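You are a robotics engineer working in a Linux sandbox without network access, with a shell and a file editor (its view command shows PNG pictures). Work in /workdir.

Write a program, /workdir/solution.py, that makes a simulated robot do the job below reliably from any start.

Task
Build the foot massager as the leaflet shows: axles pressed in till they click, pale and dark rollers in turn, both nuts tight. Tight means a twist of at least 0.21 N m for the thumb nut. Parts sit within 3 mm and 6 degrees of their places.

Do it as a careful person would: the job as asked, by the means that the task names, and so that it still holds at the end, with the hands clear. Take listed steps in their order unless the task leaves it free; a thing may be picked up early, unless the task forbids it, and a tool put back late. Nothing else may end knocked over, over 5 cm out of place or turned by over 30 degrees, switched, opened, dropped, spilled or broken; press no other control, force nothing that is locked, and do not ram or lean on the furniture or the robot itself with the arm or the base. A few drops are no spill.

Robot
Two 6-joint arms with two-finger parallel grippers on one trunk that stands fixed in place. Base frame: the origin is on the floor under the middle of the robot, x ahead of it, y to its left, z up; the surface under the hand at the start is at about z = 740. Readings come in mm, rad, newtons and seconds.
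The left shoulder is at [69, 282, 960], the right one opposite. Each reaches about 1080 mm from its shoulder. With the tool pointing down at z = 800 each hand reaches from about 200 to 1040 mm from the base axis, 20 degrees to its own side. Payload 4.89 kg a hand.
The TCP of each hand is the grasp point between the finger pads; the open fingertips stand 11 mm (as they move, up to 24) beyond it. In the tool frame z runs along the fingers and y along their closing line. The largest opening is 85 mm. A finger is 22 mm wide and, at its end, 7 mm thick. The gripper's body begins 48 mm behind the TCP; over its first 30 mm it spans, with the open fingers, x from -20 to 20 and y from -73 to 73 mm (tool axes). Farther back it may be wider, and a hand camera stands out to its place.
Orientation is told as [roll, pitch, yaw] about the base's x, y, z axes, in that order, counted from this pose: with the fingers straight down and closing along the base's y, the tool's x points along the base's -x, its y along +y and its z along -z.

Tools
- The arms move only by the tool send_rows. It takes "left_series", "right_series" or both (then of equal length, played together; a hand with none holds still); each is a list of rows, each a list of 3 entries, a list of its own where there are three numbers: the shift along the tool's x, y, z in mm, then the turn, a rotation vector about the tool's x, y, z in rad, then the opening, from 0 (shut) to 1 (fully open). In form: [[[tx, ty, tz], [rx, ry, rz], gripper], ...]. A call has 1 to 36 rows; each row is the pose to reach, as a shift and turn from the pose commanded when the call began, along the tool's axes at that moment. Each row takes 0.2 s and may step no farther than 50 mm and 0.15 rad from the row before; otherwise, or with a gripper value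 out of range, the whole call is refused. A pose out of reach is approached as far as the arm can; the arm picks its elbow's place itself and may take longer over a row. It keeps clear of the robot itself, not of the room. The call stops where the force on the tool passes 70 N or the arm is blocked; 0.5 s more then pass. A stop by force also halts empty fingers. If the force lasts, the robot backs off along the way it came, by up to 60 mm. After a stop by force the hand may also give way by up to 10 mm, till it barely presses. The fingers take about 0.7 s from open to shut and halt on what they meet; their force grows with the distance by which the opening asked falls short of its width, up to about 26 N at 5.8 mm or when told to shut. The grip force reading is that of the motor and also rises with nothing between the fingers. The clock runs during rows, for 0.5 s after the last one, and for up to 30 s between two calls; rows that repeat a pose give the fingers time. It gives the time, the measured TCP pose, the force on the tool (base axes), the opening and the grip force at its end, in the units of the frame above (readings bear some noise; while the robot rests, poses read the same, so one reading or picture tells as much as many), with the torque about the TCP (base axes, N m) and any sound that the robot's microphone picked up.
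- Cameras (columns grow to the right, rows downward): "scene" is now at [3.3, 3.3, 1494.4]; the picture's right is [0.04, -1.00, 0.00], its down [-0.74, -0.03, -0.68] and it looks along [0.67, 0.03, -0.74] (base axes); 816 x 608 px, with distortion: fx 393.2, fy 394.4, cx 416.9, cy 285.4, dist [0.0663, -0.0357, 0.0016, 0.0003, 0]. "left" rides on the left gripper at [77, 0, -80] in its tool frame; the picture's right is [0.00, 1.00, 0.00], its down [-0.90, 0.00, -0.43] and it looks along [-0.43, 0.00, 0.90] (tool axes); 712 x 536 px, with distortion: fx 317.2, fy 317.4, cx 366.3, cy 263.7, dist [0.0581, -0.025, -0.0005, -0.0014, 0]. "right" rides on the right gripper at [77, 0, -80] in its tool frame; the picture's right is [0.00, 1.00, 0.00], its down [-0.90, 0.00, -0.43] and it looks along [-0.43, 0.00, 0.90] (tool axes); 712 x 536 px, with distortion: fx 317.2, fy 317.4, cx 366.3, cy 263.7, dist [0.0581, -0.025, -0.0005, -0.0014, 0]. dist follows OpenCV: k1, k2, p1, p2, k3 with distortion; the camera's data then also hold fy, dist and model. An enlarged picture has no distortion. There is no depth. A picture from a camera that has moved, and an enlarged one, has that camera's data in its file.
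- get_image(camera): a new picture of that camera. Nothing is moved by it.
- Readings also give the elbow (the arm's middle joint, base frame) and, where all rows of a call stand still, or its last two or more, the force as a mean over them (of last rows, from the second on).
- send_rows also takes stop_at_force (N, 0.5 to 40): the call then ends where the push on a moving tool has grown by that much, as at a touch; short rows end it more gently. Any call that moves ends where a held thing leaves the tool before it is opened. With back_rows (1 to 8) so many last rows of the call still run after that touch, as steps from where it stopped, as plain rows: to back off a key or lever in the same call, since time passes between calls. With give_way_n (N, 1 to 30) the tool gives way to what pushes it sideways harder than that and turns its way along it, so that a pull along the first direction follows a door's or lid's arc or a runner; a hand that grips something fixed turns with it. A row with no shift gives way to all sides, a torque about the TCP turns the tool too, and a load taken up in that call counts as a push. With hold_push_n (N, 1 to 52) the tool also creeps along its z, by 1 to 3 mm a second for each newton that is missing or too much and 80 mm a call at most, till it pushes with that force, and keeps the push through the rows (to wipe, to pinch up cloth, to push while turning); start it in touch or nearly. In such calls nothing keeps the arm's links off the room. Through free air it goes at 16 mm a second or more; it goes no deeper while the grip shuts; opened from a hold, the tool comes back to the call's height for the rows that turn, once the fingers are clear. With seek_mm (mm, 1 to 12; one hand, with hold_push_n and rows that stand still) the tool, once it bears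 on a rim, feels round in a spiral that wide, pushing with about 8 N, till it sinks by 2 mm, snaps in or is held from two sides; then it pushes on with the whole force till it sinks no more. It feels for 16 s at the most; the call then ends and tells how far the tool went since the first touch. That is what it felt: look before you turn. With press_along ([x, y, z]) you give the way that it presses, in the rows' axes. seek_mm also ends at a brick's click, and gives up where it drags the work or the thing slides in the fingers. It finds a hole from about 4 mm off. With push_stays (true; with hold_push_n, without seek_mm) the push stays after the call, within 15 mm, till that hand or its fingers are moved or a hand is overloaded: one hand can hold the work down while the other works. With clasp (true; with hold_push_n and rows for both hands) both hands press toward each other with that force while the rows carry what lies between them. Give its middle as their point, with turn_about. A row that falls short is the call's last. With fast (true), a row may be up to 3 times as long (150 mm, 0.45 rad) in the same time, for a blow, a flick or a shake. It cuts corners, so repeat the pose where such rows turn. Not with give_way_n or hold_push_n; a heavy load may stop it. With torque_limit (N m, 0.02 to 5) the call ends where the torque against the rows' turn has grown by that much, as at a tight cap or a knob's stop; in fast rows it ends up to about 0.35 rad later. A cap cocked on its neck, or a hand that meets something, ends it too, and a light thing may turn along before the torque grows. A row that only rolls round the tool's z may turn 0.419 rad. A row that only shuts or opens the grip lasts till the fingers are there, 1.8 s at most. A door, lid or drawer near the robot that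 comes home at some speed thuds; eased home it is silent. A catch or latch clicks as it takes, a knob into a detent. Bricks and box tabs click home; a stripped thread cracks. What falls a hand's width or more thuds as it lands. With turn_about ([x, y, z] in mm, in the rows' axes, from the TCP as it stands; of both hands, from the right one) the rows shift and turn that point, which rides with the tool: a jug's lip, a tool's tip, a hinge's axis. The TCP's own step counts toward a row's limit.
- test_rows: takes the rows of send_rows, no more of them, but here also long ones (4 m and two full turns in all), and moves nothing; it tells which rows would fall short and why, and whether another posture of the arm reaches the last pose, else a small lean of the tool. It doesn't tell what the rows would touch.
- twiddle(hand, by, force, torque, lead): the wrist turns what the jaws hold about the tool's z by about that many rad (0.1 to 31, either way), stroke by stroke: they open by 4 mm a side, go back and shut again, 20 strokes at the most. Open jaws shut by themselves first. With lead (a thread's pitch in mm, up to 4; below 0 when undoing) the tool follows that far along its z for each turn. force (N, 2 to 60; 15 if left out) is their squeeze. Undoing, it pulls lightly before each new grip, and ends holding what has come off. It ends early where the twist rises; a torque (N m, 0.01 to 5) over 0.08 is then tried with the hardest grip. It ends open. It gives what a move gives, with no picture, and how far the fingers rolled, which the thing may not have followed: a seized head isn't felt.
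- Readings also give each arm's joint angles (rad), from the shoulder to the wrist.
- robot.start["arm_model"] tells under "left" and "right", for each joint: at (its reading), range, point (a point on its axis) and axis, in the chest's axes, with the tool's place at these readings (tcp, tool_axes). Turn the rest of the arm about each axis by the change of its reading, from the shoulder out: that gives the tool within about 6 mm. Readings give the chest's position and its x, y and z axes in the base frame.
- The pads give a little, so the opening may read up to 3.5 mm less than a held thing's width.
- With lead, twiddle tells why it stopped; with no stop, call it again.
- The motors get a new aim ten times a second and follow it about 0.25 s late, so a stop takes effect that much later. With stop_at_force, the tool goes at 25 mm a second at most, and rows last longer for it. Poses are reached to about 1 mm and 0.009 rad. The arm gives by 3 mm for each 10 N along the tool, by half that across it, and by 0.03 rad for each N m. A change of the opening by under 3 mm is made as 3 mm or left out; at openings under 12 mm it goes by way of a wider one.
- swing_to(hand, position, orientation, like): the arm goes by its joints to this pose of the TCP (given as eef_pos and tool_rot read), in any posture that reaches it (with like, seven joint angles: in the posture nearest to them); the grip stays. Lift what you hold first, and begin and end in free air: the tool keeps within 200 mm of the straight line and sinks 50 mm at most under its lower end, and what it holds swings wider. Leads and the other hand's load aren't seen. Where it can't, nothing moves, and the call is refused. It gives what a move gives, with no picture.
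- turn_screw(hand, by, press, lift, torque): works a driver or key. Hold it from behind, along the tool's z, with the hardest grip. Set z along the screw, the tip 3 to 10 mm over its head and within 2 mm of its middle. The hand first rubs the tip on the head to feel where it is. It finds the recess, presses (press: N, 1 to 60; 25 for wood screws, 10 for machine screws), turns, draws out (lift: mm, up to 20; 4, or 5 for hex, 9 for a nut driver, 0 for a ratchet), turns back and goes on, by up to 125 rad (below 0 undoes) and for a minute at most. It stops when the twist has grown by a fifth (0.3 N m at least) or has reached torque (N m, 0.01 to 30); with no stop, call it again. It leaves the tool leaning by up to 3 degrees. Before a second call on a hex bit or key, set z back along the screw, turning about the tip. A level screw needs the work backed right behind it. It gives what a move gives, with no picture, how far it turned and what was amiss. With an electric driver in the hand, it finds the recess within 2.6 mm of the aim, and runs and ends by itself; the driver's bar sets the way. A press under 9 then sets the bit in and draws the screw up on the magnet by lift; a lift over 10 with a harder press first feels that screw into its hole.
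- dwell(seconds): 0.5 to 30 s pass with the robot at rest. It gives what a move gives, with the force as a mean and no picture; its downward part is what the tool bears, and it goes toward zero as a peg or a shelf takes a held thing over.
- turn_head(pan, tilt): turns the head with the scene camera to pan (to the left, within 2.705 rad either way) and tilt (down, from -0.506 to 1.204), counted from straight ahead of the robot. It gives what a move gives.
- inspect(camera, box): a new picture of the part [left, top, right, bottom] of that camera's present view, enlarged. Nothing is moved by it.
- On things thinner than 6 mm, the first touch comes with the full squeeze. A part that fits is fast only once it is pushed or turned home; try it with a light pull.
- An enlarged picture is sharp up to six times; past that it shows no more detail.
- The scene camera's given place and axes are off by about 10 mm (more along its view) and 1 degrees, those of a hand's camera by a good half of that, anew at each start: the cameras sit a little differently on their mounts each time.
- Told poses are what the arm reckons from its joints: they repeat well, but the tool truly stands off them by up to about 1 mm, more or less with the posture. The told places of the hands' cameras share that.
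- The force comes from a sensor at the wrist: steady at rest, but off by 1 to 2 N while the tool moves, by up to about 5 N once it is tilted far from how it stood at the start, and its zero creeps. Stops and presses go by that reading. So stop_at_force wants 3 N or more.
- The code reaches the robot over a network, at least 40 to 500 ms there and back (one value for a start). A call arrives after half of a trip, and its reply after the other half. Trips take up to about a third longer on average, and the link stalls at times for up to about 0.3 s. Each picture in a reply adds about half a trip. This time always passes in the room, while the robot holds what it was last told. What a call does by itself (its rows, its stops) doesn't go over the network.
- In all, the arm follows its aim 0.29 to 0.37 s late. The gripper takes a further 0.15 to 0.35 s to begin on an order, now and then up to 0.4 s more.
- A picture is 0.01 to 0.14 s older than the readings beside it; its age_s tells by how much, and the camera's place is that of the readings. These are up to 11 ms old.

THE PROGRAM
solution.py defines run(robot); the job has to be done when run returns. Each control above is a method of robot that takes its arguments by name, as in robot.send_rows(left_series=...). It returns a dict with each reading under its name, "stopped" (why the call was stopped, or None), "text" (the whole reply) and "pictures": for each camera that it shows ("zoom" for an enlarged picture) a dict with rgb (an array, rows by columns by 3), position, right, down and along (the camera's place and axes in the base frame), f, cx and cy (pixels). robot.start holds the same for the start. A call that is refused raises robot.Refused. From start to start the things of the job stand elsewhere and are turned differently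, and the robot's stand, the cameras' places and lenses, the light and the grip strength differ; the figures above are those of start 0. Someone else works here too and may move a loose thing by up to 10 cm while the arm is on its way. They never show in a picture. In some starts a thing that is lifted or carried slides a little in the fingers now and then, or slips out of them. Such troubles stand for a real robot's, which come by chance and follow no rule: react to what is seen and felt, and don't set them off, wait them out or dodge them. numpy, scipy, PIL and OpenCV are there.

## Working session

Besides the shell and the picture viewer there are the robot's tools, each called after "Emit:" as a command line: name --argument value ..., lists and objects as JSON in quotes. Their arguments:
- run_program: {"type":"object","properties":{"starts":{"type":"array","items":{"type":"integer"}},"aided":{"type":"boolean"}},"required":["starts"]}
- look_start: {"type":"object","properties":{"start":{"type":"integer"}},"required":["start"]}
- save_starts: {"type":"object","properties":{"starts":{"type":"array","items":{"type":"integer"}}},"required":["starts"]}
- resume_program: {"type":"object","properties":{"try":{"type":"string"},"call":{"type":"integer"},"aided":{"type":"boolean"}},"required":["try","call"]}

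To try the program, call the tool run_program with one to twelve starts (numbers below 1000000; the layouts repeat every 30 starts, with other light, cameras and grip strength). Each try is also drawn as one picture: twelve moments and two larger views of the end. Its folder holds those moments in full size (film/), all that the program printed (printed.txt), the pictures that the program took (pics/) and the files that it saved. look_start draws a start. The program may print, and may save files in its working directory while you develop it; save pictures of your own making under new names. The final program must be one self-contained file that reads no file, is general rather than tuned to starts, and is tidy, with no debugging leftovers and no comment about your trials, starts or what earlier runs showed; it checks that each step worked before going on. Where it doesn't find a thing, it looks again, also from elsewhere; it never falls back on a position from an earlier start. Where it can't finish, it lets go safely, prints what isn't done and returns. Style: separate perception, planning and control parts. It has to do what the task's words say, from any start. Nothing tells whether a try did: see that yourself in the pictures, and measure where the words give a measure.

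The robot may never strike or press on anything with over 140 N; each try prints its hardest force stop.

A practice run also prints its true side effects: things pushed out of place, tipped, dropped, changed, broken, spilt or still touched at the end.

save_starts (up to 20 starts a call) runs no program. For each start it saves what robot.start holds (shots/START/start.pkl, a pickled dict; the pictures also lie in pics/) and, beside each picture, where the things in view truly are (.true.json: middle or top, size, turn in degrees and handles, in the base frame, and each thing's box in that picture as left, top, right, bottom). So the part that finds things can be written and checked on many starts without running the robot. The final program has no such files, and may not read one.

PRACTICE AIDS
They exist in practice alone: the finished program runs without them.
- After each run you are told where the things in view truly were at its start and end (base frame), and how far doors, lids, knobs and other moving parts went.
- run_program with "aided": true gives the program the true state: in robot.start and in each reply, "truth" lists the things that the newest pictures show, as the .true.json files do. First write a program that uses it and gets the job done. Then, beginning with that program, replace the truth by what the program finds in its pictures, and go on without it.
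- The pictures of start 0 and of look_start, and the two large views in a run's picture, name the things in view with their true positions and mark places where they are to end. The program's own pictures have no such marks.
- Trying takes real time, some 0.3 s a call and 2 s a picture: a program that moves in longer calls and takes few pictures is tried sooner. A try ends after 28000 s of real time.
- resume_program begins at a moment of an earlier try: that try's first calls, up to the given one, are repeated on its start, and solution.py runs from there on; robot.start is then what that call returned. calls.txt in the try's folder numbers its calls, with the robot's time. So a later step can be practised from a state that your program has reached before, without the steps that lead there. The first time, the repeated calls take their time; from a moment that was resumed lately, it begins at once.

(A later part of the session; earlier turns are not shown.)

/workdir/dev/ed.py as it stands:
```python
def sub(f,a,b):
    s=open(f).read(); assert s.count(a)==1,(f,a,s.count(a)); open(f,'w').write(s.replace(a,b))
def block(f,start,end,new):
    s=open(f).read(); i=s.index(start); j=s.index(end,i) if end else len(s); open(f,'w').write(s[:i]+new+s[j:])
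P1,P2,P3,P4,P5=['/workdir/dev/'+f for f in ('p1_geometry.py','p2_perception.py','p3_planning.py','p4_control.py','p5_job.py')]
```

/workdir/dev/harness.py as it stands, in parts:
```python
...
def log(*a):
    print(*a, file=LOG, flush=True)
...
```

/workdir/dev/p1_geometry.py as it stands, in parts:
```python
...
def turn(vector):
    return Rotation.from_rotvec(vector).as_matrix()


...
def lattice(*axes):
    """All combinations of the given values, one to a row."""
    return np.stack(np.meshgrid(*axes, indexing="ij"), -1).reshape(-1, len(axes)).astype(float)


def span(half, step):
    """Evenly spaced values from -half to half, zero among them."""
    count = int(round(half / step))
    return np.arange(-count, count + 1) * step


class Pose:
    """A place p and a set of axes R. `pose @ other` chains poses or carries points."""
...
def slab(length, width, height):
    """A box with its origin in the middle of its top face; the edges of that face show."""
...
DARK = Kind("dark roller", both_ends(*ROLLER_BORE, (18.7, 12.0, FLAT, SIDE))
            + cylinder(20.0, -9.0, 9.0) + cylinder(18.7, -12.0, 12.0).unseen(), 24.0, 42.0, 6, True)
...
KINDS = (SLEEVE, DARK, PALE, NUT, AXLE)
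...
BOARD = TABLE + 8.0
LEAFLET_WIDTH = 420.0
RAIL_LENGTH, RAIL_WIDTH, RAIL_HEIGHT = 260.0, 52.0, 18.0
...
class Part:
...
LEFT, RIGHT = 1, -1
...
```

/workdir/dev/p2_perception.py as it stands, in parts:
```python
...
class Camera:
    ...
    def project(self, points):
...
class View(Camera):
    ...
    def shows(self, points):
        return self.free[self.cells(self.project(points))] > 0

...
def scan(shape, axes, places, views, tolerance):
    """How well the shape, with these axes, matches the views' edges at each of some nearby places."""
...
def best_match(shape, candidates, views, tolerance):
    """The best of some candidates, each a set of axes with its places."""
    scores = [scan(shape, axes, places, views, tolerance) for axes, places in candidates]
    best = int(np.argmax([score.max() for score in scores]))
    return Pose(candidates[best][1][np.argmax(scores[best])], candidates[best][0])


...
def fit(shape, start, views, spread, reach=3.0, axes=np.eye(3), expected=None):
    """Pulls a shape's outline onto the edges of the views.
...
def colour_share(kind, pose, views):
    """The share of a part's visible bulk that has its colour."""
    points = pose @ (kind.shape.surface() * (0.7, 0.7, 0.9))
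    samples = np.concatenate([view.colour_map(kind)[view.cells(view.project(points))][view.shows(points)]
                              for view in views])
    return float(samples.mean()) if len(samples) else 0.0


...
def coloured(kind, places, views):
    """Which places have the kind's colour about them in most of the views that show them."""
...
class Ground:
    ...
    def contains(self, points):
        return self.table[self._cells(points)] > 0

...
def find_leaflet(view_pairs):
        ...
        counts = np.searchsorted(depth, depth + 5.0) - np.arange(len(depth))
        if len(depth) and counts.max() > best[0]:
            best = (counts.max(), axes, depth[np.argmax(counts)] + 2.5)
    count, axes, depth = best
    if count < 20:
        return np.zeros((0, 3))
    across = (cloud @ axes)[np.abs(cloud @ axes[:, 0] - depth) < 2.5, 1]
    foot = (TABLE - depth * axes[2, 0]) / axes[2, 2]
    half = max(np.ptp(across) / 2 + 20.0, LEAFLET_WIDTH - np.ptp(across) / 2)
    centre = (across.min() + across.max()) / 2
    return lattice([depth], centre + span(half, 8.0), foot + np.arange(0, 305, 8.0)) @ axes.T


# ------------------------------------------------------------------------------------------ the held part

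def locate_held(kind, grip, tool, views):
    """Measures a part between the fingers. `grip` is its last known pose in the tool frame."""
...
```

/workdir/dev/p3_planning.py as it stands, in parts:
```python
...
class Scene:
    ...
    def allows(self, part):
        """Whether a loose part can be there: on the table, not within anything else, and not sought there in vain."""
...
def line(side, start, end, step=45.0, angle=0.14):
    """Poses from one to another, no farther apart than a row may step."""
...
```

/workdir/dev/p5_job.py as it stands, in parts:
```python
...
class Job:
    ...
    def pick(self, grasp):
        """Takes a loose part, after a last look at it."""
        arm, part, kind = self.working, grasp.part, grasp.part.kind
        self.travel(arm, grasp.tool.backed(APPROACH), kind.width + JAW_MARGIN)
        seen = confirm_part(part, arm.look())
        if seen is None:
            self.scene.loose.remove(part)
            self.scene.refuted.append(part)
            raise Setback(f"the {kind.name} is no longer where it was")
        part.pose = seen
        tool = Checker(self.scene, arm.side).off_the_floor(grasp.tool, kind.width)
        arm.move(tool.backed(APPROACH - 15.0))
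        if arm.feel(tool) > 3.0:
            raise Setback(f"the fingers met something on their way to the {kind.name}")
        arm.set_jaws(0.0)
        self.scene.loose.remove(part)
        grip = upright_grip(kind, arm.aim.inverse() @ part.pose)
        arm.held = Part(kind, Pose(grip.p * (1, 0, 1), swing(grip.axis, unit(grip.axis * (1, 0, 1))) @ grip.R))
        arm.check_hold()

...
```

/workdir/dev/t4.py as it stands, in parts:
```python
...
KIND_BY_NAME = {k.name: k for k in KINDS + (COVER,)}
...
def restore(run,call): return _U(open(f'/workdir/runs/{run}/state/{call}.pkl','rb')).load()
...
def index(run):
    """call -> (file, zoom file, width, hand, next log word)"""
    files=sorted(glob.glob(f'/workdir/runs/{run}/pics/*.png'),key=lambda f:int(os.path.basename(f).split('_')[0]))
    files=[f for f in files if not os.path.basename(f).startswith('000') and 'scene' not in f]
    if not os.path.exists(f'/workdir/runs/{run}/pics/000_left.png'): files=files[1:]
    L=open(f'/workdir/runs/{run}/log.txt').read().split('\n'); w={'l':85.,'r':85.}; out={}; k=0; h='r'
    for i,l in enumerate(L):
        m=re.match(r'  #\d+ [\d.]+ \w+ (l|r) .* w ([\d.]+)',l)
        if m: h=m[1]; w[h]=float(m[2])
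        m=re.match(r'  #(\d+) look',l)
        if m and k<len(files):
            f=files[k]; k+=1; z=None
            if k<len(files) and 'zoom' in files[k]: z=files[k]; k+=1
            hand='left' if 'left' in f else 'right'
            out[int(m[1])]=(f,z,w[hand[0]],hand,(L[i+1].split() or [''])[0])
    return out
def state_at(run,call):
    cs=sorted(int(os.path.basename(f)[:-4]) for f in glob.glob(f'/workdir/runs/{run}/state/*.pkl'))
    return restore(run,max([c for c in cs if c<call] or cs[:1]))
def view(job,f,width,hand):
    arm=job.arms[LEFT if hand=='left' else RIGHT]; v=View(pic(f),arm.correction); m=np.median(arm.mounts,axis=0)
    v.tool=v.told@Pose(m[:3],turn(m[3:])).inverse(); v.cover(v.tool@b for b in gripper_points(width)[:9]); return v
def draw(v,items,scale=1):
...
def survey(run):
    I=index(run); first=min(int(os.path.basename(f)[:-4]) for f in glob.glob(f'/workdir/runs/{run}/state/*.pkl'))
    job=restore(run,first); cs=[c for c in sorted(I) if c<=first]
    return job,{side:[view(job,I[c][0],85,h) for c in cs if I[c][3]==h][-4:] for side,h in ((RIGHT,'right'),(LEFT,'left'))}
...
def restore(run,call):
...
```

```bash
cd /workdir; for s in 36 37; do echo "--- $s"; grep -E "^== |SETBACK|ERROR|thud|crack" runs/018_start$s/log.txt | cut -c1-150 | sed -E 's/ roller of layer / /; s/\(call ([0-9]+), t ([0-9]+)\.[0-9]\)/#\1 \2/' | tr '\n' ' '; echo; done; for s in 40 41; do echo "--- $s"; grep -E "SETBACK|ERROR|thud|crack|recover|find_parts.*dark" runs/018_start$s/log.txt | cut -c1-200 | head -32; done
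```

```text
--- 36
== right axle #40 99 == middle axle #58 156 == left axle #77 190 == right pale 1 #96 225 == middle dark 1 #114 264 == left pale 1 #132 303 == right dark 2 #150 342 !! SETBACK the dark roller is no longer where it was == recover right dark 2 #155 355 == right dark 2 #167 374 !! SETBACK the dark roller is not in the hand == recover right dark 2 #177 404 == right dark 2 #189 422 == middle pale 2 #207 468 == left dark 2 #225 509 == right pale 3 #242 546 == middle dark 3 #262 594 == left pale 3 #279 631 == right dark 4 #296 669 == middle pale 4 #314 707 == left dark 4 #331 743 == right sleeve #348 781 == left sleeve #365 816 == drilled rail #382 853 !! SETBACK the drilled rail won't line up == recover drilled rail #402 914 == drilled rail #418 946 == right nut #438 1012 == tighten right nut #456 1078 == left nut #489 1321 == tighten left nut #508 1390 == END rss 371 cpu 229.608880325 
--- 37
== right axle #41 93 == middle axle #59 146 == left axle #78 182 == right pale 1 #97 221 == middle dark 1 #115 263 == left pale 1 #133 299 == right dark 2 #151 335 == middle pale 2 #169 373 == left dark 2 #187 411 == right pale 3 #205 448 == middle dark 3 #225 492 == left pale 3 #243 527 == right dark 4 #261 566 == middle pale 4 #279 602 == left dark 4 #296 637 == right sleeve #314 672 == left sleeve #331 708 == drilled rail #348 742 !! SETBACK the drilled rail won't line up == recover drilled rail #368 774 == drilled rail #384 804 !! SETBACK the drilled rail is not in the hand == recover drilled rail #395 841 == drilled rail #407 858 == right nut #423 897 !! SETBACK the nut is not in the hand == recover right nut #435 925 == right nut #447 941 == tighten right nut #465 1002 == left nut #498 1233 == tighten left nut #517 1290 == END rss 367 cpu 201.316148844 
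--- 40
    find_parts 1.2s dark roller up=True want 6: [([679.0, -234.0, 759.0], 0), ([679.0, -314.0, 760.0], 0), ([670.0, 211.0, 759.0], 0), ([652.0, 378.0, 758.0], 0), ([669.0, 291.0, 759.0], 0)]
    find_parts 28.4s dark roller up=False want 1: []
!! SETBACK no dark roller is to be seen
== recover left dark roller of layer 4 (call 314, t 694.6)
    find_parts 0.3s dark roller up=True want 1: []
    find_parts 9.3s dark roller up=False want 1: []
    find_parts 1.0s dark roller up=True want 1: []
    find_parts 6.9s dark roller up=False want 1: []
    find_parts 2.4s dark roller up=True want 1: []
    find_parts 18.0s dark roller up=False want 1: []
    find_parts 0.5s dark roller up=True want 1: []
    find_parts 30.9s dark roller up=False want 1: []
!! SETBACK no dark roller is to be seen
== recover left dark roller of layer 4 (call 375, t 844.1)
    find_parts 0.3s dark roller up=True want 1: []
    find_parts 9.6s dark roller up=False want 1: []
    find_parts 0.9s dark roller up=True want 1: []
    find_parts 7.9s dark roller up=False want 1: []
    find_parts 2.3s dark roller up=True want 1: []
    find_parts 25.6s dark roller up=False want 1: []
    find_parts 0.7s dark roller up=True want 1: []
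    find_parts 26.5s dark roller up=False want 1: []
!! SETBACK no dark roller is to be seen
== recover left dark roller of layer 4 (call 434, t 1025.9)
    find_parts 0.6s dark roller up=True want 1: []
    find_parts 18.0s dark roller up=False want 1: []
    find_parts 0.8s dark roller up=True want 1: []
    find_parts 6.7s dark roller up=False want 1: []
    find_parts 2.3s dark roller up=True want 1: []
    find_parts 19.5s dark roller up=False want 1: []
    find_parts 0.8s dark roller up=True want 1: []
    find_parts 30.4s dark roller up=False want 1: []
--- 41
    find_parts 1.2s dark roller up=True want 6: [([714.0, 388.0, 760.0], 0), ([660.0, 477.0, 760.0], 0), ([670.0, 290.0, 760.0], 0), ([684.0, -137.0, 761.0], 0), ([710.0, -307.0, 760.0], 0), ([673.0, 
!! SETBACK the dark roller is no longer where it was
== recover middle dark roller of layer 1 (call 137, t 350.6)
    find_parts 1.2s dark roller up=True want 3: [([714.0, 388.0, 760.0], 0), ([660.0, 477.0, 760.0], 0)]
    find_parts 11.6s dark roller up=False want 1: []
    find_parts 0.5s dark roller up=True want 4: [([710.0, -307.0, 761.0], 0), ([684.0, -137.0, 761.0], 0), ([673.0, -203.0, 761.0], 0)]
    find_parts 5.3s dark roller up=False want 1: []
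    find_parts 1.1s dark roller up=True want 4: [([684.0, -137.0, 761.0], 0), ([710.0, -307.0, 761.0], 0), ([673.0, -203.0, 761.0], 0)]
    find_parts 16.9s dark roller up=False want 1: [([469.0, -52.0, 756.0], 87)]
!! SETBACK the dark roller is no longer where it was
== recover left dark roller of layer 4 (call 367, t 925.9)
    find_parts 0.1s dark roller up=True want 1: []
    find_parts 3.2s dark roller up=False want 1: []
    find_parts 0.9s dark roller up=True want 1: []
    find_parts 8.9s dark roller up=False want 1: []
    find_parts 2.5s dark roller up=True want 1: []
    find_parts 30.6s dark roller up=False want 1: []
    find_parts 0.5s dark roller up=True want 1: []
    find_parts 10.0s dark roller up=False want 1: []
!! SETBACK no dark roller is to be seen
== recover left dark roller of layer 4 (call 428, t 1088.7)
    find_parts 0.1s dark roller up=True want 1: []
    find_parts 2.6s dark roller up=False want 1: []
    find_parts 1.0s dark roller up=True want 1: [([670.0, 289.0, 759.0], 0)]
!! SETBACK the left sleeve doesn't show in its place
== recover left sleeve (call 514, t 1336.0)
```

```bash
cd /workdir; cat > dev/x.py <<'E'
exec(open('/workdir/dev/t4.py').read())
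run='018_start40'; job,V=survey(run); sc=job.scene; V=V[RIGHT]
pose=Pose((825,-358,752)); part=Part(DARK,pose)
print('allows',sc.allows(part),sc.ground.contains(pose.p[None]),sc.leaflet.min(0),sc.leaflet.max(0), sc.middle)
m=fit(DARK.shape,pose,V,(5,5,5,.2,.2,.2)); print(m.support,m.seen,m.pose.p,colour_share(DARK,m.pose,V),coloured(DARK,pose.p[None],V),[v.shows(pose.p[None])[0] for v in V])
ims=[draw(v,[(DARK.shape,m.pose)]) for v in V]
for im,v in zip(ims,V):
    for q in v.project(sc.leaflet[::7]): cv2.circle(im,tuple(q.astype(int).tolist()),1,(255,0,255),-1)
cv2.imwrite('/workdir/v/a.png',np.vstack([np.hstack(ims[:2]),np.hstack(ims[2:])]))
E
python3 dev/x.py
```

```text
allows False [ True] [ 810.97 -388.2   740.  ] [ 993.41  147.91 1003.82] [643.97 -23.77 740.  ]
0.8863016963005066 1.0 [ 825.29 -356.86  750.97] 0.9419642857142857 [ True] [np.True_, np.True_, np.True_, np.False_]
```

View /workdir/v/a.png

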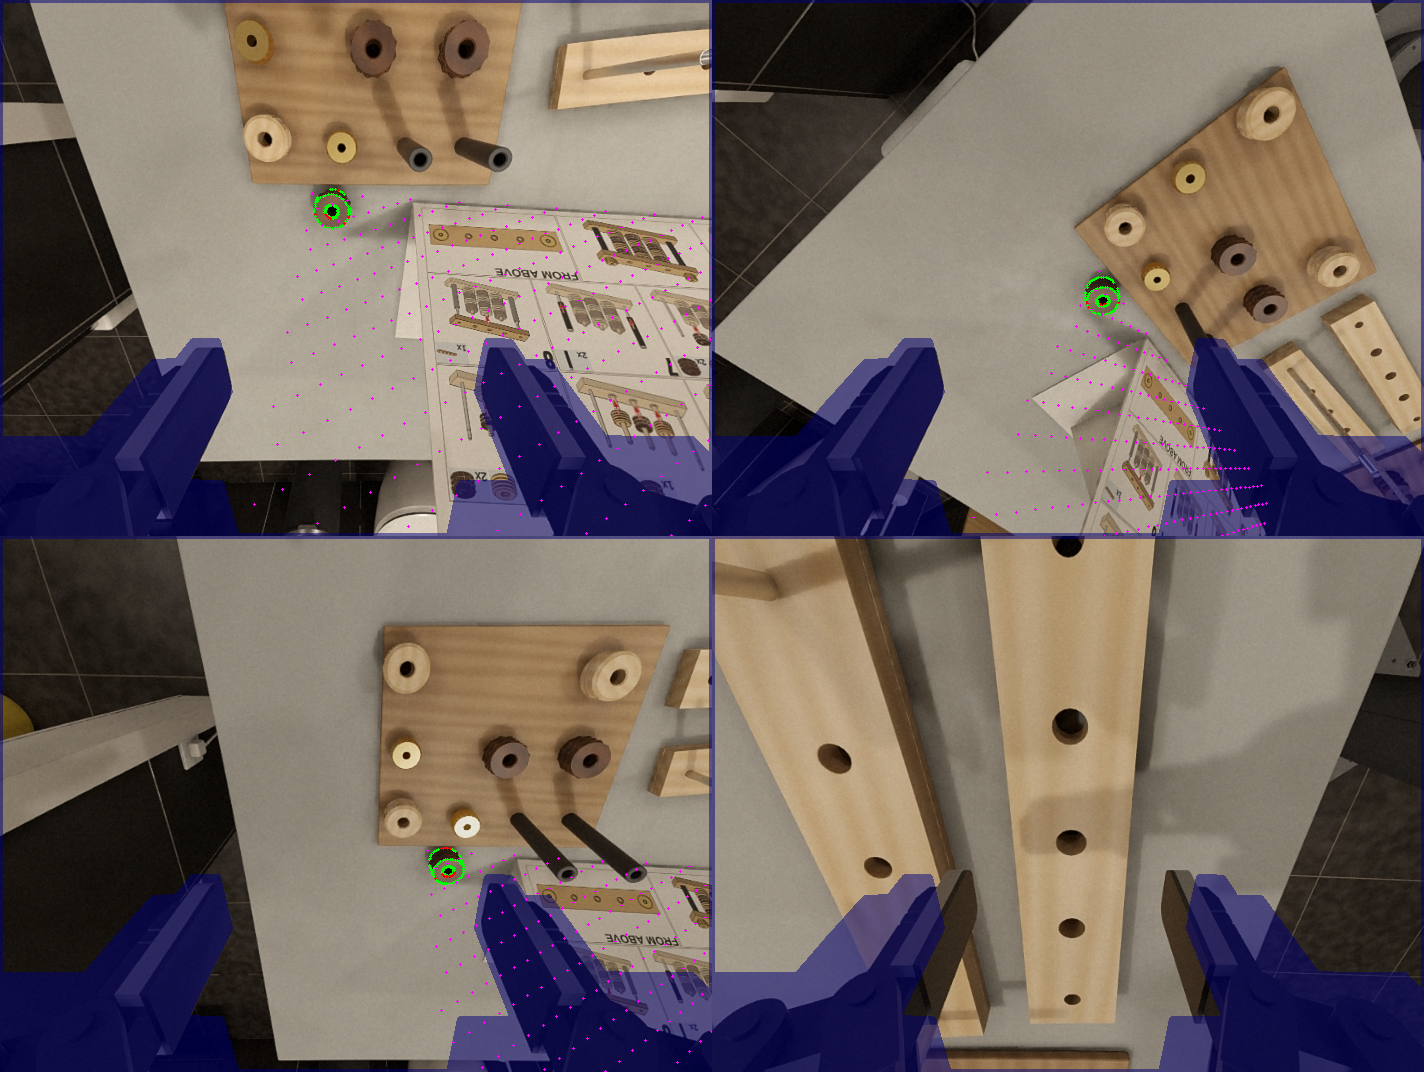

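```bash
cd /workdir; cat > dev/y.py <<'E'
exec(open('/workdir/dev/t4.py').read())
import multiprocessing as mp
def survey(run):
    I=index(run); first=min(int(os.path.basename(f)[:-4]) for f in glob.glob(f'/workdir/runs/{run}/state/*.pkl'))
    job=restore(run,first); cs=[c for c in sorted(I) if c<=first and I[c][4]!='confirm_part']
    return job,{side:[view(job,I[c][0],85,h) for c in cs if I[c][3]==h][-4:] for side,h in ((RIGHT,'right'),(LEFT,'left'))}
def go(run):
    job,V=survey(run); L=job.scene.leaflet; views=sum(V.values(),[])
    c=L.mean(0); u,s,vt=np.linalg.svd(L-c,full_matrices=False); a=vt[0]*np.sign(vt[0][1]); up=vt[1]*np.sign(vt[1][2]); n=np.cross(up,a)
    axes=np.column_stack([up,a,n]); 
    if n[0]>0: print('normal?')
    t=span(200,2.); sc=[scan(slab(148.5,210,1.),axes,c+t[:,None]*a+d*n,views,3.) for d in (0,)][0]
    k=np.argsort(-sc); second=[i for i in k if abs(t[i]-t[k[0]])>14][0]
    P=c+lattice(span(170,1.)[::-1],span(450,1.)[::-1])@np.array([up,a])
    W=[cv2.remap(v.rgb,v.project(P).reshape(341,901,2).astype(np.float32),None,1)*(v.shows(P).reshape(341,901,1)) for v in (views[0],views[4])]
    im=np.where(W[0]>0,W[0],W[1]).astype(np.uint8)[:,:,::-1].copy(); im[:,:400]=np.where(W[1]>0,W[1],W[0])[:,:400,::-1]
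    for s in (-210,210): cv2.line(im,(int(450-t[k[0]]+s),0),(int(450-t[k[0]]+s),340),(0,255,0))
    return im,f'{run} half {np.ptp(L@a)/2:.0f} shift {t[k[0]]} {sc[k[0]]:.2f} second {t[second]} {sc[second]:.2f} centre {(c+t[k[0]]*a).round()} head {np.degrees(np.arctan2(a[1],a[0])):.0f} mid {job.scene.middle.round()}'
R=['015_start0','017_start1','017_start2','016_start3','016_start4','017_start5','017_start9','018_start36','018_start37','018_start40','018_start41','015_start9']
with mp.Pool(4) as P: out=P.map(go,R)
for im,s in out: print(s)
cv2.imwrite('/workdir/v/a.png',cv2.resize(np.vstack([np.hstack([o[0] for o in out[i:i+3]]) for i in range(0,12,3)]),None,fx=.6,fy=.6,interpolation=cv2.INTER_AREA))
E
python3 dev/y.py
```

```text
015_start0 half 224 shift 2.0 0.62 second 18.0 0.45 centre [889.  82. 872.] head 89 mid [610.  22. 740.]
017_start1 half 232 shift -12.0 0.60 second 4.0 0.46 centre [867. 141. 872.] head 89 mid [591. 127. 740.]
017_start2 half 232 shift -8.0 0.62 second -36.0 0.45 centre [959. -11. 872.] head 89 mid [691. -66. 740.]
016_start3 half 232 shift -10.0 0.58 second -28.0 0.47 centre [886. -29. 872.] head 86 mid [601.  28. 740.]
016_start4 half 232 shift -6.0 0.62 second -22.0 0.46 centre [900. -82. 872.] head 92 mid [618. -61. 740.]
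017_start5 half 232 shift -8.0 0.64 second -36.0 0.48 centre [903. -12. 870.] head 90 mid [625.  35. 740.]
017_start9 half 224 shift 0.0 0.59 second 16.0 0.42 centre [892.  77. 872.] head 80 mid [606.  22. 740.]
018_start36 half 232 shift -6.0 0.64 second 10.0 0.48 centre [964.  37. 872.] head 88 mid [668.  -3. 740.]
018_start37 half 240 shift 0.0 0.59 second 16.0 0.44 centre [860. -15. 870.] head 89 mid [611. -38. 740.]
018_start40 half 264 shift 58.0 0.57 second -52.0 0.43 centre [906. -62. 872.] head 87 mid [644. -24. 740.]
018_start41 half 232 shift -6.0 0.61 second -30.0 0.45 centre [936. 107. 873.] head 81 mid [632.  75. 740.]
015_start9 half 232 shift -8.0 0.59 second 8.0 0.41 centre [893.  75. 872.] head 79 mid [606.  22. 740.]
```

View /workdir/v/a.png

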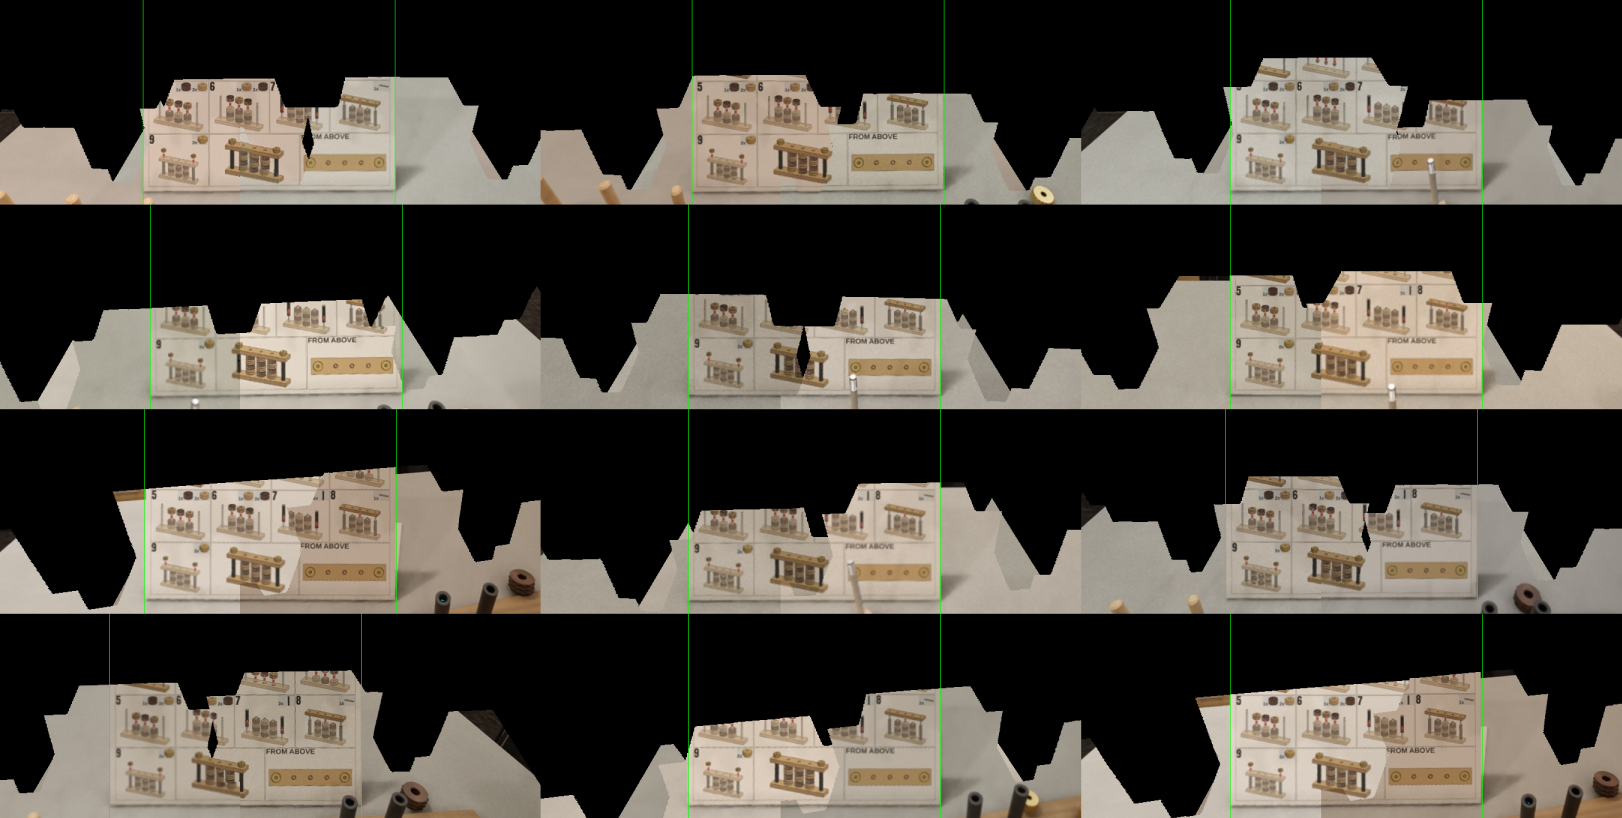

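```bash
cd /workdir; python3 - <<'E'
exec(open('/workdir/dev/ed.py').read())
sub(P1,'LEAFLET_WIDTH = 420.0','LEAFLET_WIDTH, LEAFLET_HEIGHT = 420.0, 297.0')
block(P2,'    half = max(np.ptp(across) / 2 + 20.0','\n\n# ------------------------------------------------------------------------------------------ the held part','''    shifts = (across.min() + across.max()) / 2 + span(max(LEAFLET_WIDTH - np.ptp(across), 0.0) / 2 + 10.0, 2.0)
    places = lattice([depth], shifts, [foot + LEAFLET_HEIGHT / 2]) @ axes.T
    sheet = best_match(slab(LEAFLET_HEIGHT / 2, LEAFLET_WIDTH / 2, 1.0), [(axes @ turn(-Y * np.pi / 2), places)],
                       {view for pair in view_pairs for view in pair}, 3.0)
    return sheet @ lattice(span(LEAFLET_HEIGHT / 2 + 4.0, 8.0), span(LEAFLET_WIDTH / 2 + 4.0, 8.0), [0.0])
''')
sub('/workdir/dev/t4.py',"cs=[c for c in sorted(I) if c<=first]","cs=[c for c in sorted(I) if c<=first and I[c][4]!='confirm_part']")
E
f(){ awk -v a=$2 -v b=$3 '{ if (match($0,/^  #[0-9]+/)) n=substr($0,4,RLENGTH-3)+0 } n>=a && n<=b' runs/018_start$1/log.txt | grep -v track_level | cut -c1-210; echo; }
f 41 132 137; f 36 168 177; f 36 386 402; f 37 354 368;  f 37 386 395; f 37 425 435
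```

```text
  #132 look d[-0.07 -0.17 -0.1 ] r[-0.83  2.34  1.81]
    track_assembly 0.4s d[-0.16  0.01 -0.62] r[-0.99  0.18 -1.  ] at [681.52  84.01 757.28]
    seated_match 0.0s right pale roller of layer 1 s0.68 v1.00 c0.71 d[ 0.29 -0.27  0.14]
== middle dark roller of layer 1 (call 132, t 335.6)
    plan_placements 0.4s (-1.65 37 16.8) (-1.39 37 16.9) (1.49 37 17.2)
    plan_placements 0.4s (1.49 37 16.6) (1.23 37 16.7) (1.75 37 17.0)
  #134 340.7 send l n3  [678.3, 32.4, 949.0] [0.0, -0.002, -1.647] F [-0.2, -0.2, 0.0] M 0.01 w 49.9 0.0  
  #135 344.3 send l n13  [670.7, 290.1, 948.2] [0.002, -0.002, -0.101] F [0.0, -0.7, -0.1] M 0.0 w 56.1 0.1  
  #136 350.6 send l n27 {'stop_at_force': 6.0} [670.4, 290.3, 821.6] [0.002, 0.0, -0.103] F [0.0, -0.6, 0.5] M 0.02 w 56.1 0.1  
  #137 look d[-0.11  0.53  0.18] r[ 1.24 -1.13 -0.27]
    confirm_part 0.1s dark roller [670.38 289.6  759.54] t0 None
!! SETBACK the dark roller is no longer where it was
== recover middle dark roller of layer 1 (call 137, t 350.6)

  #169 383.5 send l n4  [710.2, 341.8, 1009.8] [0.002, -0.002, -0.002] F [-0.2, 0.6, -1.4] M -0.02 w 56.4 0.1  
  #170 391.6 send l n36 {'stop_at_force': 6.0} [710.7, 341.3, 831.5] [0.0, -0.002, -0.002] F [0.1, -0.2, -0.2] M -0.01 w 56.4 0.1  
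  #171 393.2 send l n3 {'stop_at_force': 6.0} [710.8, 341.3, 821.8] [0.0, -0.002, -0.002] F [0.1, 0.1, -0.1] M -0.01 w 56.4 0.0  
  #172 look d[ 0.09 -0.28 -0.15] r[ 0.74 -1.65 -2.07]
    confirm_part 0.3s dark roller [710.4  341.55 759.9 ] t0 d[-0.09  0.52  0.57] r[0. 0. 0.]
  #173 395.2 send l n2  [710.8, 342.3, 807.3] [0.0, -0.002, -0.002] F [0.3, -0.2, -0.4] M 0.0 w 56.4 0.1  
  #174 397.5 send l n7 {'stop_at_force': 6.0} [710.3, 342.3, 777.4] [0.0, -0.002, -0.002] F [0.0, -0.1, 0.0] M 0.0 w 56.4 0.1  
  #175 399.9 send l n1  [710.3, 342.3, 777.5] [0.0, -0.002, -0.002] F [0.1, 0.0, 0.0] M -0.03 w 40.0 41.4  
    plan_placements 0.5s (-0.78 13 9.1) (-0.52 13 9.3) (-1.04 13 9.5)
    plan_placements 0.5s (-0.78 13 9.1) (-0.52 13 9.3) (-1.04 13 9.5)
  #177 404.3 send l n27  [713.2, 331.8, 816.7] [0.002, 0.003, -0.017] F [-0.2, 0.1, -0.6] M -0.04 w 20.0 1.8 stopped in row 5 (left hand): the held thing left the tool; the commanded pose is now the measured on
!! SETBACK the dark roller is not in the hand
== recover right dark roller of layer 2 (call 177, t 404.3)

  #386 868.0 send r n29 {'stop_at_force': 6.0} [579.5, -29.6, 809.9] [0.002, -0.003, 1.47] F [-0.6, 0.2, 0.6] M 0.01 w 66.0 0.1  
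  #387 look d[-0.47  0.69  0.1 ] r[3.96 1.69 1.87]
    confirm_part 0.1s drilled rail [579.26 -30.1  748.99] t0 d[-0.53  0.25  0.14] r[-0.09  0.04 -1.82]
  #388 869.8 send r n2  [579.6, -29.3, 794.5] [0.002, -0.003, 1.47] F [-0.5, 0.1, 1.0] M 0.01 w 66.0 0.1  
  #389 872.3 send r n8 {'stop_at_force': 6.0} [580.0, -29.5, 765.3] [0.002, -0.003, 1.47] F [-0.5, 0.2, 0.8] M 0.01 w 66.0 0.1  
  #390 874.7 send r n1  [579.9, -29.4, 765.2] [0.002, -0.005, 1.47] F [-0.5, 0.5, 0.7] M 0.03 w 52.0 42.0  
    plan_placements 0.0s (-0.78 0 0.4) (2.36 0 1.2)
    plan_placements 0.0s (-0.78 0 0.4) (2.36 0 1.2)
  #392 886.0 send r n28  [702.0, -34.8, 940.5] [0.0, -0.002, -0.777] F [-0.8, -0.5, -0.7] M 0.0 w 52.0 41.1  
  #393 look d[ 0.38  0.32 -0.47] r[-0.76 -1.12  1.51]
    locate_held 0.2s s0.95 v0.55 d[0.88 0.01 0.12] r[0.13 6.18 2.5 ] grip [ 0.88  0.01 15.83]
    track_assembly 0.8s d[-0.54 -0.12  0.31] r[ 0.29 -0.58 -3.51] at [753.74  17.94 757.77]
  #394 888.6 send r n2  [702.0, -35.7, 941.6] [0.0, -0.002, -0.777] F [-0.7, -0.1, -0.8] M -0.01 w 52.0 42.3  
  #395 look d[ 0.48  0.14 -0.02] r[2.65 3.28 4.28]
    locate_held 0.1s s0.95 v0.55 d[0.   0.   0.02] r[ 0.37 -0.14 -0.07] grip [ 0.88  0.01 15.85]
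    track_assembly 4.0s d[-0.13  0.23 -0.06] r[-0.08  0.01  0.76] at [753.61  18.17 757.71]
  #396 894.5 send r n2  [701.1, -35.6, 942.1] [0.005, -0.007, -0.785] F [-0.6, 0.1, -1.0] M 0.0 w 52.0 41.1  
  #397 look d[-0.26 -0.35  0.42] r[ 5.28 -1.87 -2.67]
    locate_held 0.2s s0.95 v0.55 d[-0.   -0.01  0.  ] r[ 0.41 -0.02  0.09] grip [ 0.87  0.   15.85]
    track_assembly 5.2s d[ 0.15 -0.12 -0.06] r[ 0.04 -0.07  1.19] at [753.76  18.04 757.65]
  #398 901.6 send r n2  [702.2, -35.5, 941.4] [0.0, -0.014, -0.777] F [-0.5, 0.0, -0.3] M 0.01 w 52.0 41.9  
  #399 look d[ 0.27  0.25 -0.16] r[-1.44 -5.68 -1.29]
    locate_held 0.2s s0.95 v0.55 d[-0.01  0.    0.01] r[-0.23  0.26 -0.16] grip [ 0.86  0.   15.86]
    track_assembly 4.7s d[ 0.05  0.05 -0.15] r[0.05 0.   0.26] at [753.81  18.1  757.51]
  #400 908.2 send r n2  [702.3, -35.6, 940.9] [0.0, -0.002, -0.777] F [-0.4, 0.0, -0.7] M -0.01 w 52.0 41.5  
  #401 look d[ 0.47  0.23 -0.19] r[ 1.92 -0.08 -0.48]
    locate_held 0.2s s0.95 v0.55 d[ 0.01 -0.01 -0.01] r[ 0.16 -0.15  0.01] grip [ 0.87 -0.01 15.85]
    track_assembly 4.7s d[-0.05  0.1   0.45] r[-0.08  0.05 -1.01] at [753.76  18.2  757.95]
  #402 914.8 send r n2  [701.7, -35.7, 941.6] [0.0, -0.002, -0.777] F [-1.0, 0.0, -0.7] M -0.01 w 52.0 41.4  
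!! SETBACK the drilled rail won't line up
== recover drilled rail (call 402, t 914.8)

  #354 754.6 send r n2  [544.9, -41.4, 795.0] [0.0, 0.0, 1.141] F [0.2, -0.3, 0.5] M 0.01 w 66.0 0.0  
  #355 757.0 send r n8 {'stop_at_force': 6.0} [544.8, -41.3, 765.4] [0.0, 0.0, 1.141] F [0.0, -0.2, 0.6] M 0.01 w 66.0 0.2  
  #356 759.0 send r n1  [544.7, -41.2, 765.5] [0.0, 0.0, 1.141] F [-0.1, 0.1, 3.3] M 0.04 w 52.0 22.3  
    plan_placements 0.0s (1.63 0 0.5) (-1.51 0 1.1)
    plan_placements 0.0s (1.63 0 0.5) (-1.51 0 1.1)
  #358 763.5 send r n14  [597.1, -39.8, 941.9] [-0.002, -0.002, 1.634] F [-0.3, -0.1, -1.4] M 0.01 w 52.0 22.5  
  #359 look d[-0.07  0.39 -0.36] r[ 1.89 -0.82 -0.66]
    locate_held 0.2s s0.98 v0.51 d[-0.07  0.29  0.3 ] r[ 2.96 -0.95 -1.92] grip [-0.07  0.29 16.01]
    track_assembly 0.7s d[-0.28  0.26 -0.62] r[-0.38  0.17 -4.63] at [671.91 -34.96 758.04]
  #360 765.7 send r n2  [597.1, -39.7, 942.4] [0.0, 0.007, 1.625] F [0.0, 0.0, -1.6] M 0.0 w 52.0 22.6  
  #361 look d[-0.1  -0.37  0.41] r[-3.55 -3.96 -3.6 ]
    locate_held 0.2s s0.98 v0.51 d[ 0.01 -0.01  0.  ] r[ 1.33 -0.16  0.08] grip [-0.06  0.28 16.02]
    track_assembly 0.8s d[ 0.13 -0.05  0.05] r[ 0.19 -0.04 -0.65] at [672.03 -35.01 758.1 ]
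  #362 767.9 send r n2  [597.2, -39.8, 942.0] [0.007, -0.003, 1.625] F [-0.1, 0.1, -1.6] M 0.01 w 52.0 22.8  
  #363 look d[-0.29 -0.05 -0.11] r[ 0.88  0.48 -5.8 ]
    locate_held 0.2s s0.98 v0.51 d[-0.03  0.    0.01] r[ 0.65 -0.08  0.07] grip [-0.09  0.29 16.03]
    track_assembly 0.7s d[-0.21  0.19 -0.1 ] r[-0.03 -0.02  0.49] at [671.83 -34.82 757.99]
  #364 770.1 send r n2  [597.2, -39.8, 941.9] [0.007, -0.003, 1.634] F [-0.4, -0.1, -1.3] M 0.02 w 52.0 22.7  
  #365 look d[0.08 0.01 0.07] r[4.75 3.9  0.64]
    locate_held 0.2s s0.97 v0.51 d[-0.01 -0.   -0.01] r[ 0.08 -0.1   0.  ] grip [-0.09  0.28 16.02]
    track_assembly 0.7s d[ 0.16 -0.01  0.11] r[-0.05  0.04 -0.21] at [671.99 -34.83 758.1 ]
  #366 772.3 send r n2  [597.7, -38.9, 942.2] [0.0, 0.007, 1.625] F [-0.1, 0.0, -1.6] M 0.01 w 52.0 22.8  
  #367 look d[-0.1   0.38  0.23] r[-1.03 -1.96 -2.22]
    locate_held 0.2s s0.98 v0.51 d[-0.01 -0.   -0.01] r[ 0.48  0.2  -0.05] grip [-0.1   0.28 16.01]
    track_assembly 0.7s d[-0.16  0.09  0.14] r[ 0.03  0.1  -0.32] at [671.83 -34.74 758.24]
  #368 774.4 send r n2  [597.7, -39.1, 941.7] [0.009, 0.005, 1.625] F [-0.3, 0.1, -1.2] M 0.01 w 52.0 22.8  
!! SETBACK the drilled rail won't line up
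== recover drilled rail (call 368, t 774.4)

  #387 821.0 send l n12  [531.0, -29.4, 1049.8] [-0.002, 0.004, -1.505] F [-0.1, 0.1, 0.0] M -0.03 w 66.4 0.0  
  #388 828.9 send l n36 {'stop_at_force': 6.0} [531.7, -28.7, 870.3] [-0.002, 0.002, -1.505] F [-0.2, -0.1, 0.6] M -0.02 w 66.4 0.1  
  #389 832.2 send l n13 {'stop_at_force': 6.0} [531.6, -28.7, 810.6] [-0.002, 0.002, -1.505] F [0.1, 0.3, 0.8] M -0.01 w 66.4 0.1  
  #390 look d[0.73 0.39 0.25] r[3.75 1.95 3.4 ]
    confirm_part 0.1s drilled rail [530.99 -29.21 750.09] t0 d[-0.99 -0.57 -1.64] r[ 0.12  0.04 -3.6 ]
  #391 833.6 send l n2  [529.5, -29.7, 793.8] [-0.002, 0.002, -1.513] F [0.4, -0.3, 1.0] M -0.01 w 66.4 0.1  
  #392 835.9 send l n8 {'stop_at_force': 6.0} [529.9, -29.8, 763.5] [-0.002, 0.002, -1.513] F [-0.1, -0.3, 0.4] M -0.02 w 66.4 0.1  
  #393 838.0 send l n1  [530.0, -29.8, 763.7] [-0.002, 0.002, -1.512] F [-0.1, -0.3, 0.3] M -0.01 w 52.0 22.7  
    plan_placements 0.0s (-1.51 0 0.3) (1.63 0 1.3)
    plan_placements 0.0s (-1.51 0 0.3) (1.63 0 1.3)
  #395 841.0 send l n10  [529.6, -29.2, 938.9] [0.002, 0.0, -1.512] F [0.0, -0.2, 0.3] M -0.03 w 0.0 9.8 stopped in row 7 (left hand): the held thing left the tool; the commanded pose is now the measured one 
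!! SETBACK the drilled rail is not in the hand
== recover drilled rail (call 395, t 841.0)

  #425 903.7 send l n13  [450.0, 441.1, 1047.9] [-0.004, 0.002, 0.0] F [0.5, -0.5, 0.3] M -0.01 w 85.2 0.2  
  #427 906.5 send r n8  [710.2, -342.6, 1049.8] [-0.004, 0.0, -0.08] F [-0.2, -0.2, 0.4] M -0.01 w 46.4 0.1  
  #428 914.4 send r n36 {'stop_at_force': 6.0} [710.4, -343.5, 871.8] [-0.004, 0.0, -0.08] F [0.1, -0.1, 0.9] M 0.0 w 46.4 0.0  
  #429 917.3 send r n11 {'stop_at_force': 6.0} [710.4, -344.1, 822.0] [-0.004, 0.0, -0.08] F [0.1, -0.1, 0.5] M 0.02 w 46.4 0.1  
  #430 look d[-0.36  0.61  0.35] r[-2.65 -0.51  7.07]
    confirm_part 0.1s nut [ 710.15 -344.55  758.76] t0 d[-0.28  0.21  0.08] r[0. 0. 0.]
  #431 918.7 send r n2  [710.5, -344.0, 807.1] [-0.004, 0.0, -0.08] F [0.2, -0.2, 0.5] M 0.04 w 46.4 0.0  
  #432 920.8 send r n7 {'stop_at_force': 6.0} [710.2, -343.9, 776.9] [-0.004, 0.0, -0.08] F [0.1, 0.0, 0.6] M 0.02 w 46.4 0.1  
  #433 923.1 send r n1  [710.2, -343.9, 776.9] [-0.004, 0.0, -0.08] F [0.0, -0.2, 0.6] M 0.02 w 29.6 22.8  
    plan_placements 0.2s (1.63 0 5.2) (1.37 0 5.3) (-1.51 0 5.5)
    plan_placements 0.2s (1.63 0 5.2) (1.37 0 5.3) (-1.51 0 5.5)
  #435 925.9 send r n29  [705.4, -313.0, 816.5] [-0.004, 0.0, 0.15] F [0.2, -0.5, -0.2] M -0.01 w 0.0 18.8 stopped in row 6 (right hand): the held thing left the tool; the commanded pose is now the measured one
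!! SETBACK the nut is not in the hand
== recover right nut (call 435, t 925.9)
```

```bash
cd /workdir; cat > dev/x.py <<'E'
exec(open('/workdir/dev/t4.py').read())
import multiprocessing as mp
def go(run):
    I=index(run); L=open(f'/workdir/runs/{run}/log.txt').read().split('\n'); out=[]
    job=state_at(run,10**6)
    for i,l in enumerate(L):
        m=re.match(r'    confirm_part [\d.]+s (.*) \[(.*?)\] t(\d+) (.*)',l)
        if m and int(m[3])==0 and m[1]!='drilled rail':
            c=int(re.match(r'  #(\d+)',L[i-1])[1]); f,z,w,h,_=I[c]; v=view(job,f,w,h); kind=KIND_BY_NAME[m[1]]; pose=Pose(np.array(m[2].split(),float))
            places = pose.p + lattice(span(8.0, 1.0), span(8.0, 1.0), [0.0])
            mt = fit(kind.shape, best_match(kind.shape, [(pose.R, places)], [v], 1.2), [v], (5,5,1,.005,.005,.04), reach=2.0)
            out.append((run,c,kind.name,mt.support,mt.seen,colour_share(kind,mt.pose,[v]),m[4]=='None', draw(v,[(kind.shape,mt.pose)]) if m[4]=='None' else None))
    return out
with mp.Pool(4) as P: out=sum(P.map(go,['018_start36','018_start37','018_start40','018_start41','016_start4','016_start1']),[])
for k in KINDS:
    a=np.array([o[3:6] for o in out if o[2]==k.name and not o[6]]); print(k.name,len(a),'min',a.min(0),'p10',np.percentile(a,10,axis=0),'med',np.median(a,0))
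for o in out:
    if o[6]: print(o[:6])
ims=[o[7] for o in out if o[6]]
run='018_start41'; I=index(run); job=restore(run,367)
c=[c for c in I if c<=367][-1]; v=view(job,*I[c][:1],I[c][2],I[c][3]); ims.append(draw(v,[(p.kind.shape,p.pose) for p in job.scene.refuted]))
while len(ims)%2: ims.append(ims[0]*0)
cv2.imwrite('/workdir/v/a.png',np.vstack([np.hstack(ims[i:i+2]) for i in range(0,len(ims),2)]))
E
python3 dev/x.py
```

```text
sleeve 17 min [0.65 1.   0.75] p10 [0.84 1.   0.93] med [0.88 1.   0.95]
dark roller 35 min [0.68 1.   0.3 ] p10 [0.73 1.   0.66] med [0.83 1.   0.93]
pale roller 36 min [0.69 1.   0.39] p10 [0.73 1.   0.54] med [0.79 1.   0.79]
nut 10 min [0.84 1.   0.93] p10 [0.87 1.   0.94] med [0.96 1.   0.97]
axle 18 min [0.81 1.   0.98] p10 [0.83 1.   1.  ] med [0.86 1.   1.  ]
('018_start36', 155, 'dark roller', 0.14087477326393127, np.float64(1.0), 0.0)
('018_start41', 137, 'dark roller', 0.7916632294654846, np.float64(1.0), 0.24553571428571427)
('016_start1', 119, 'dark roller', 0.1062823086977005, np.float64(1.0), 0.0)
```

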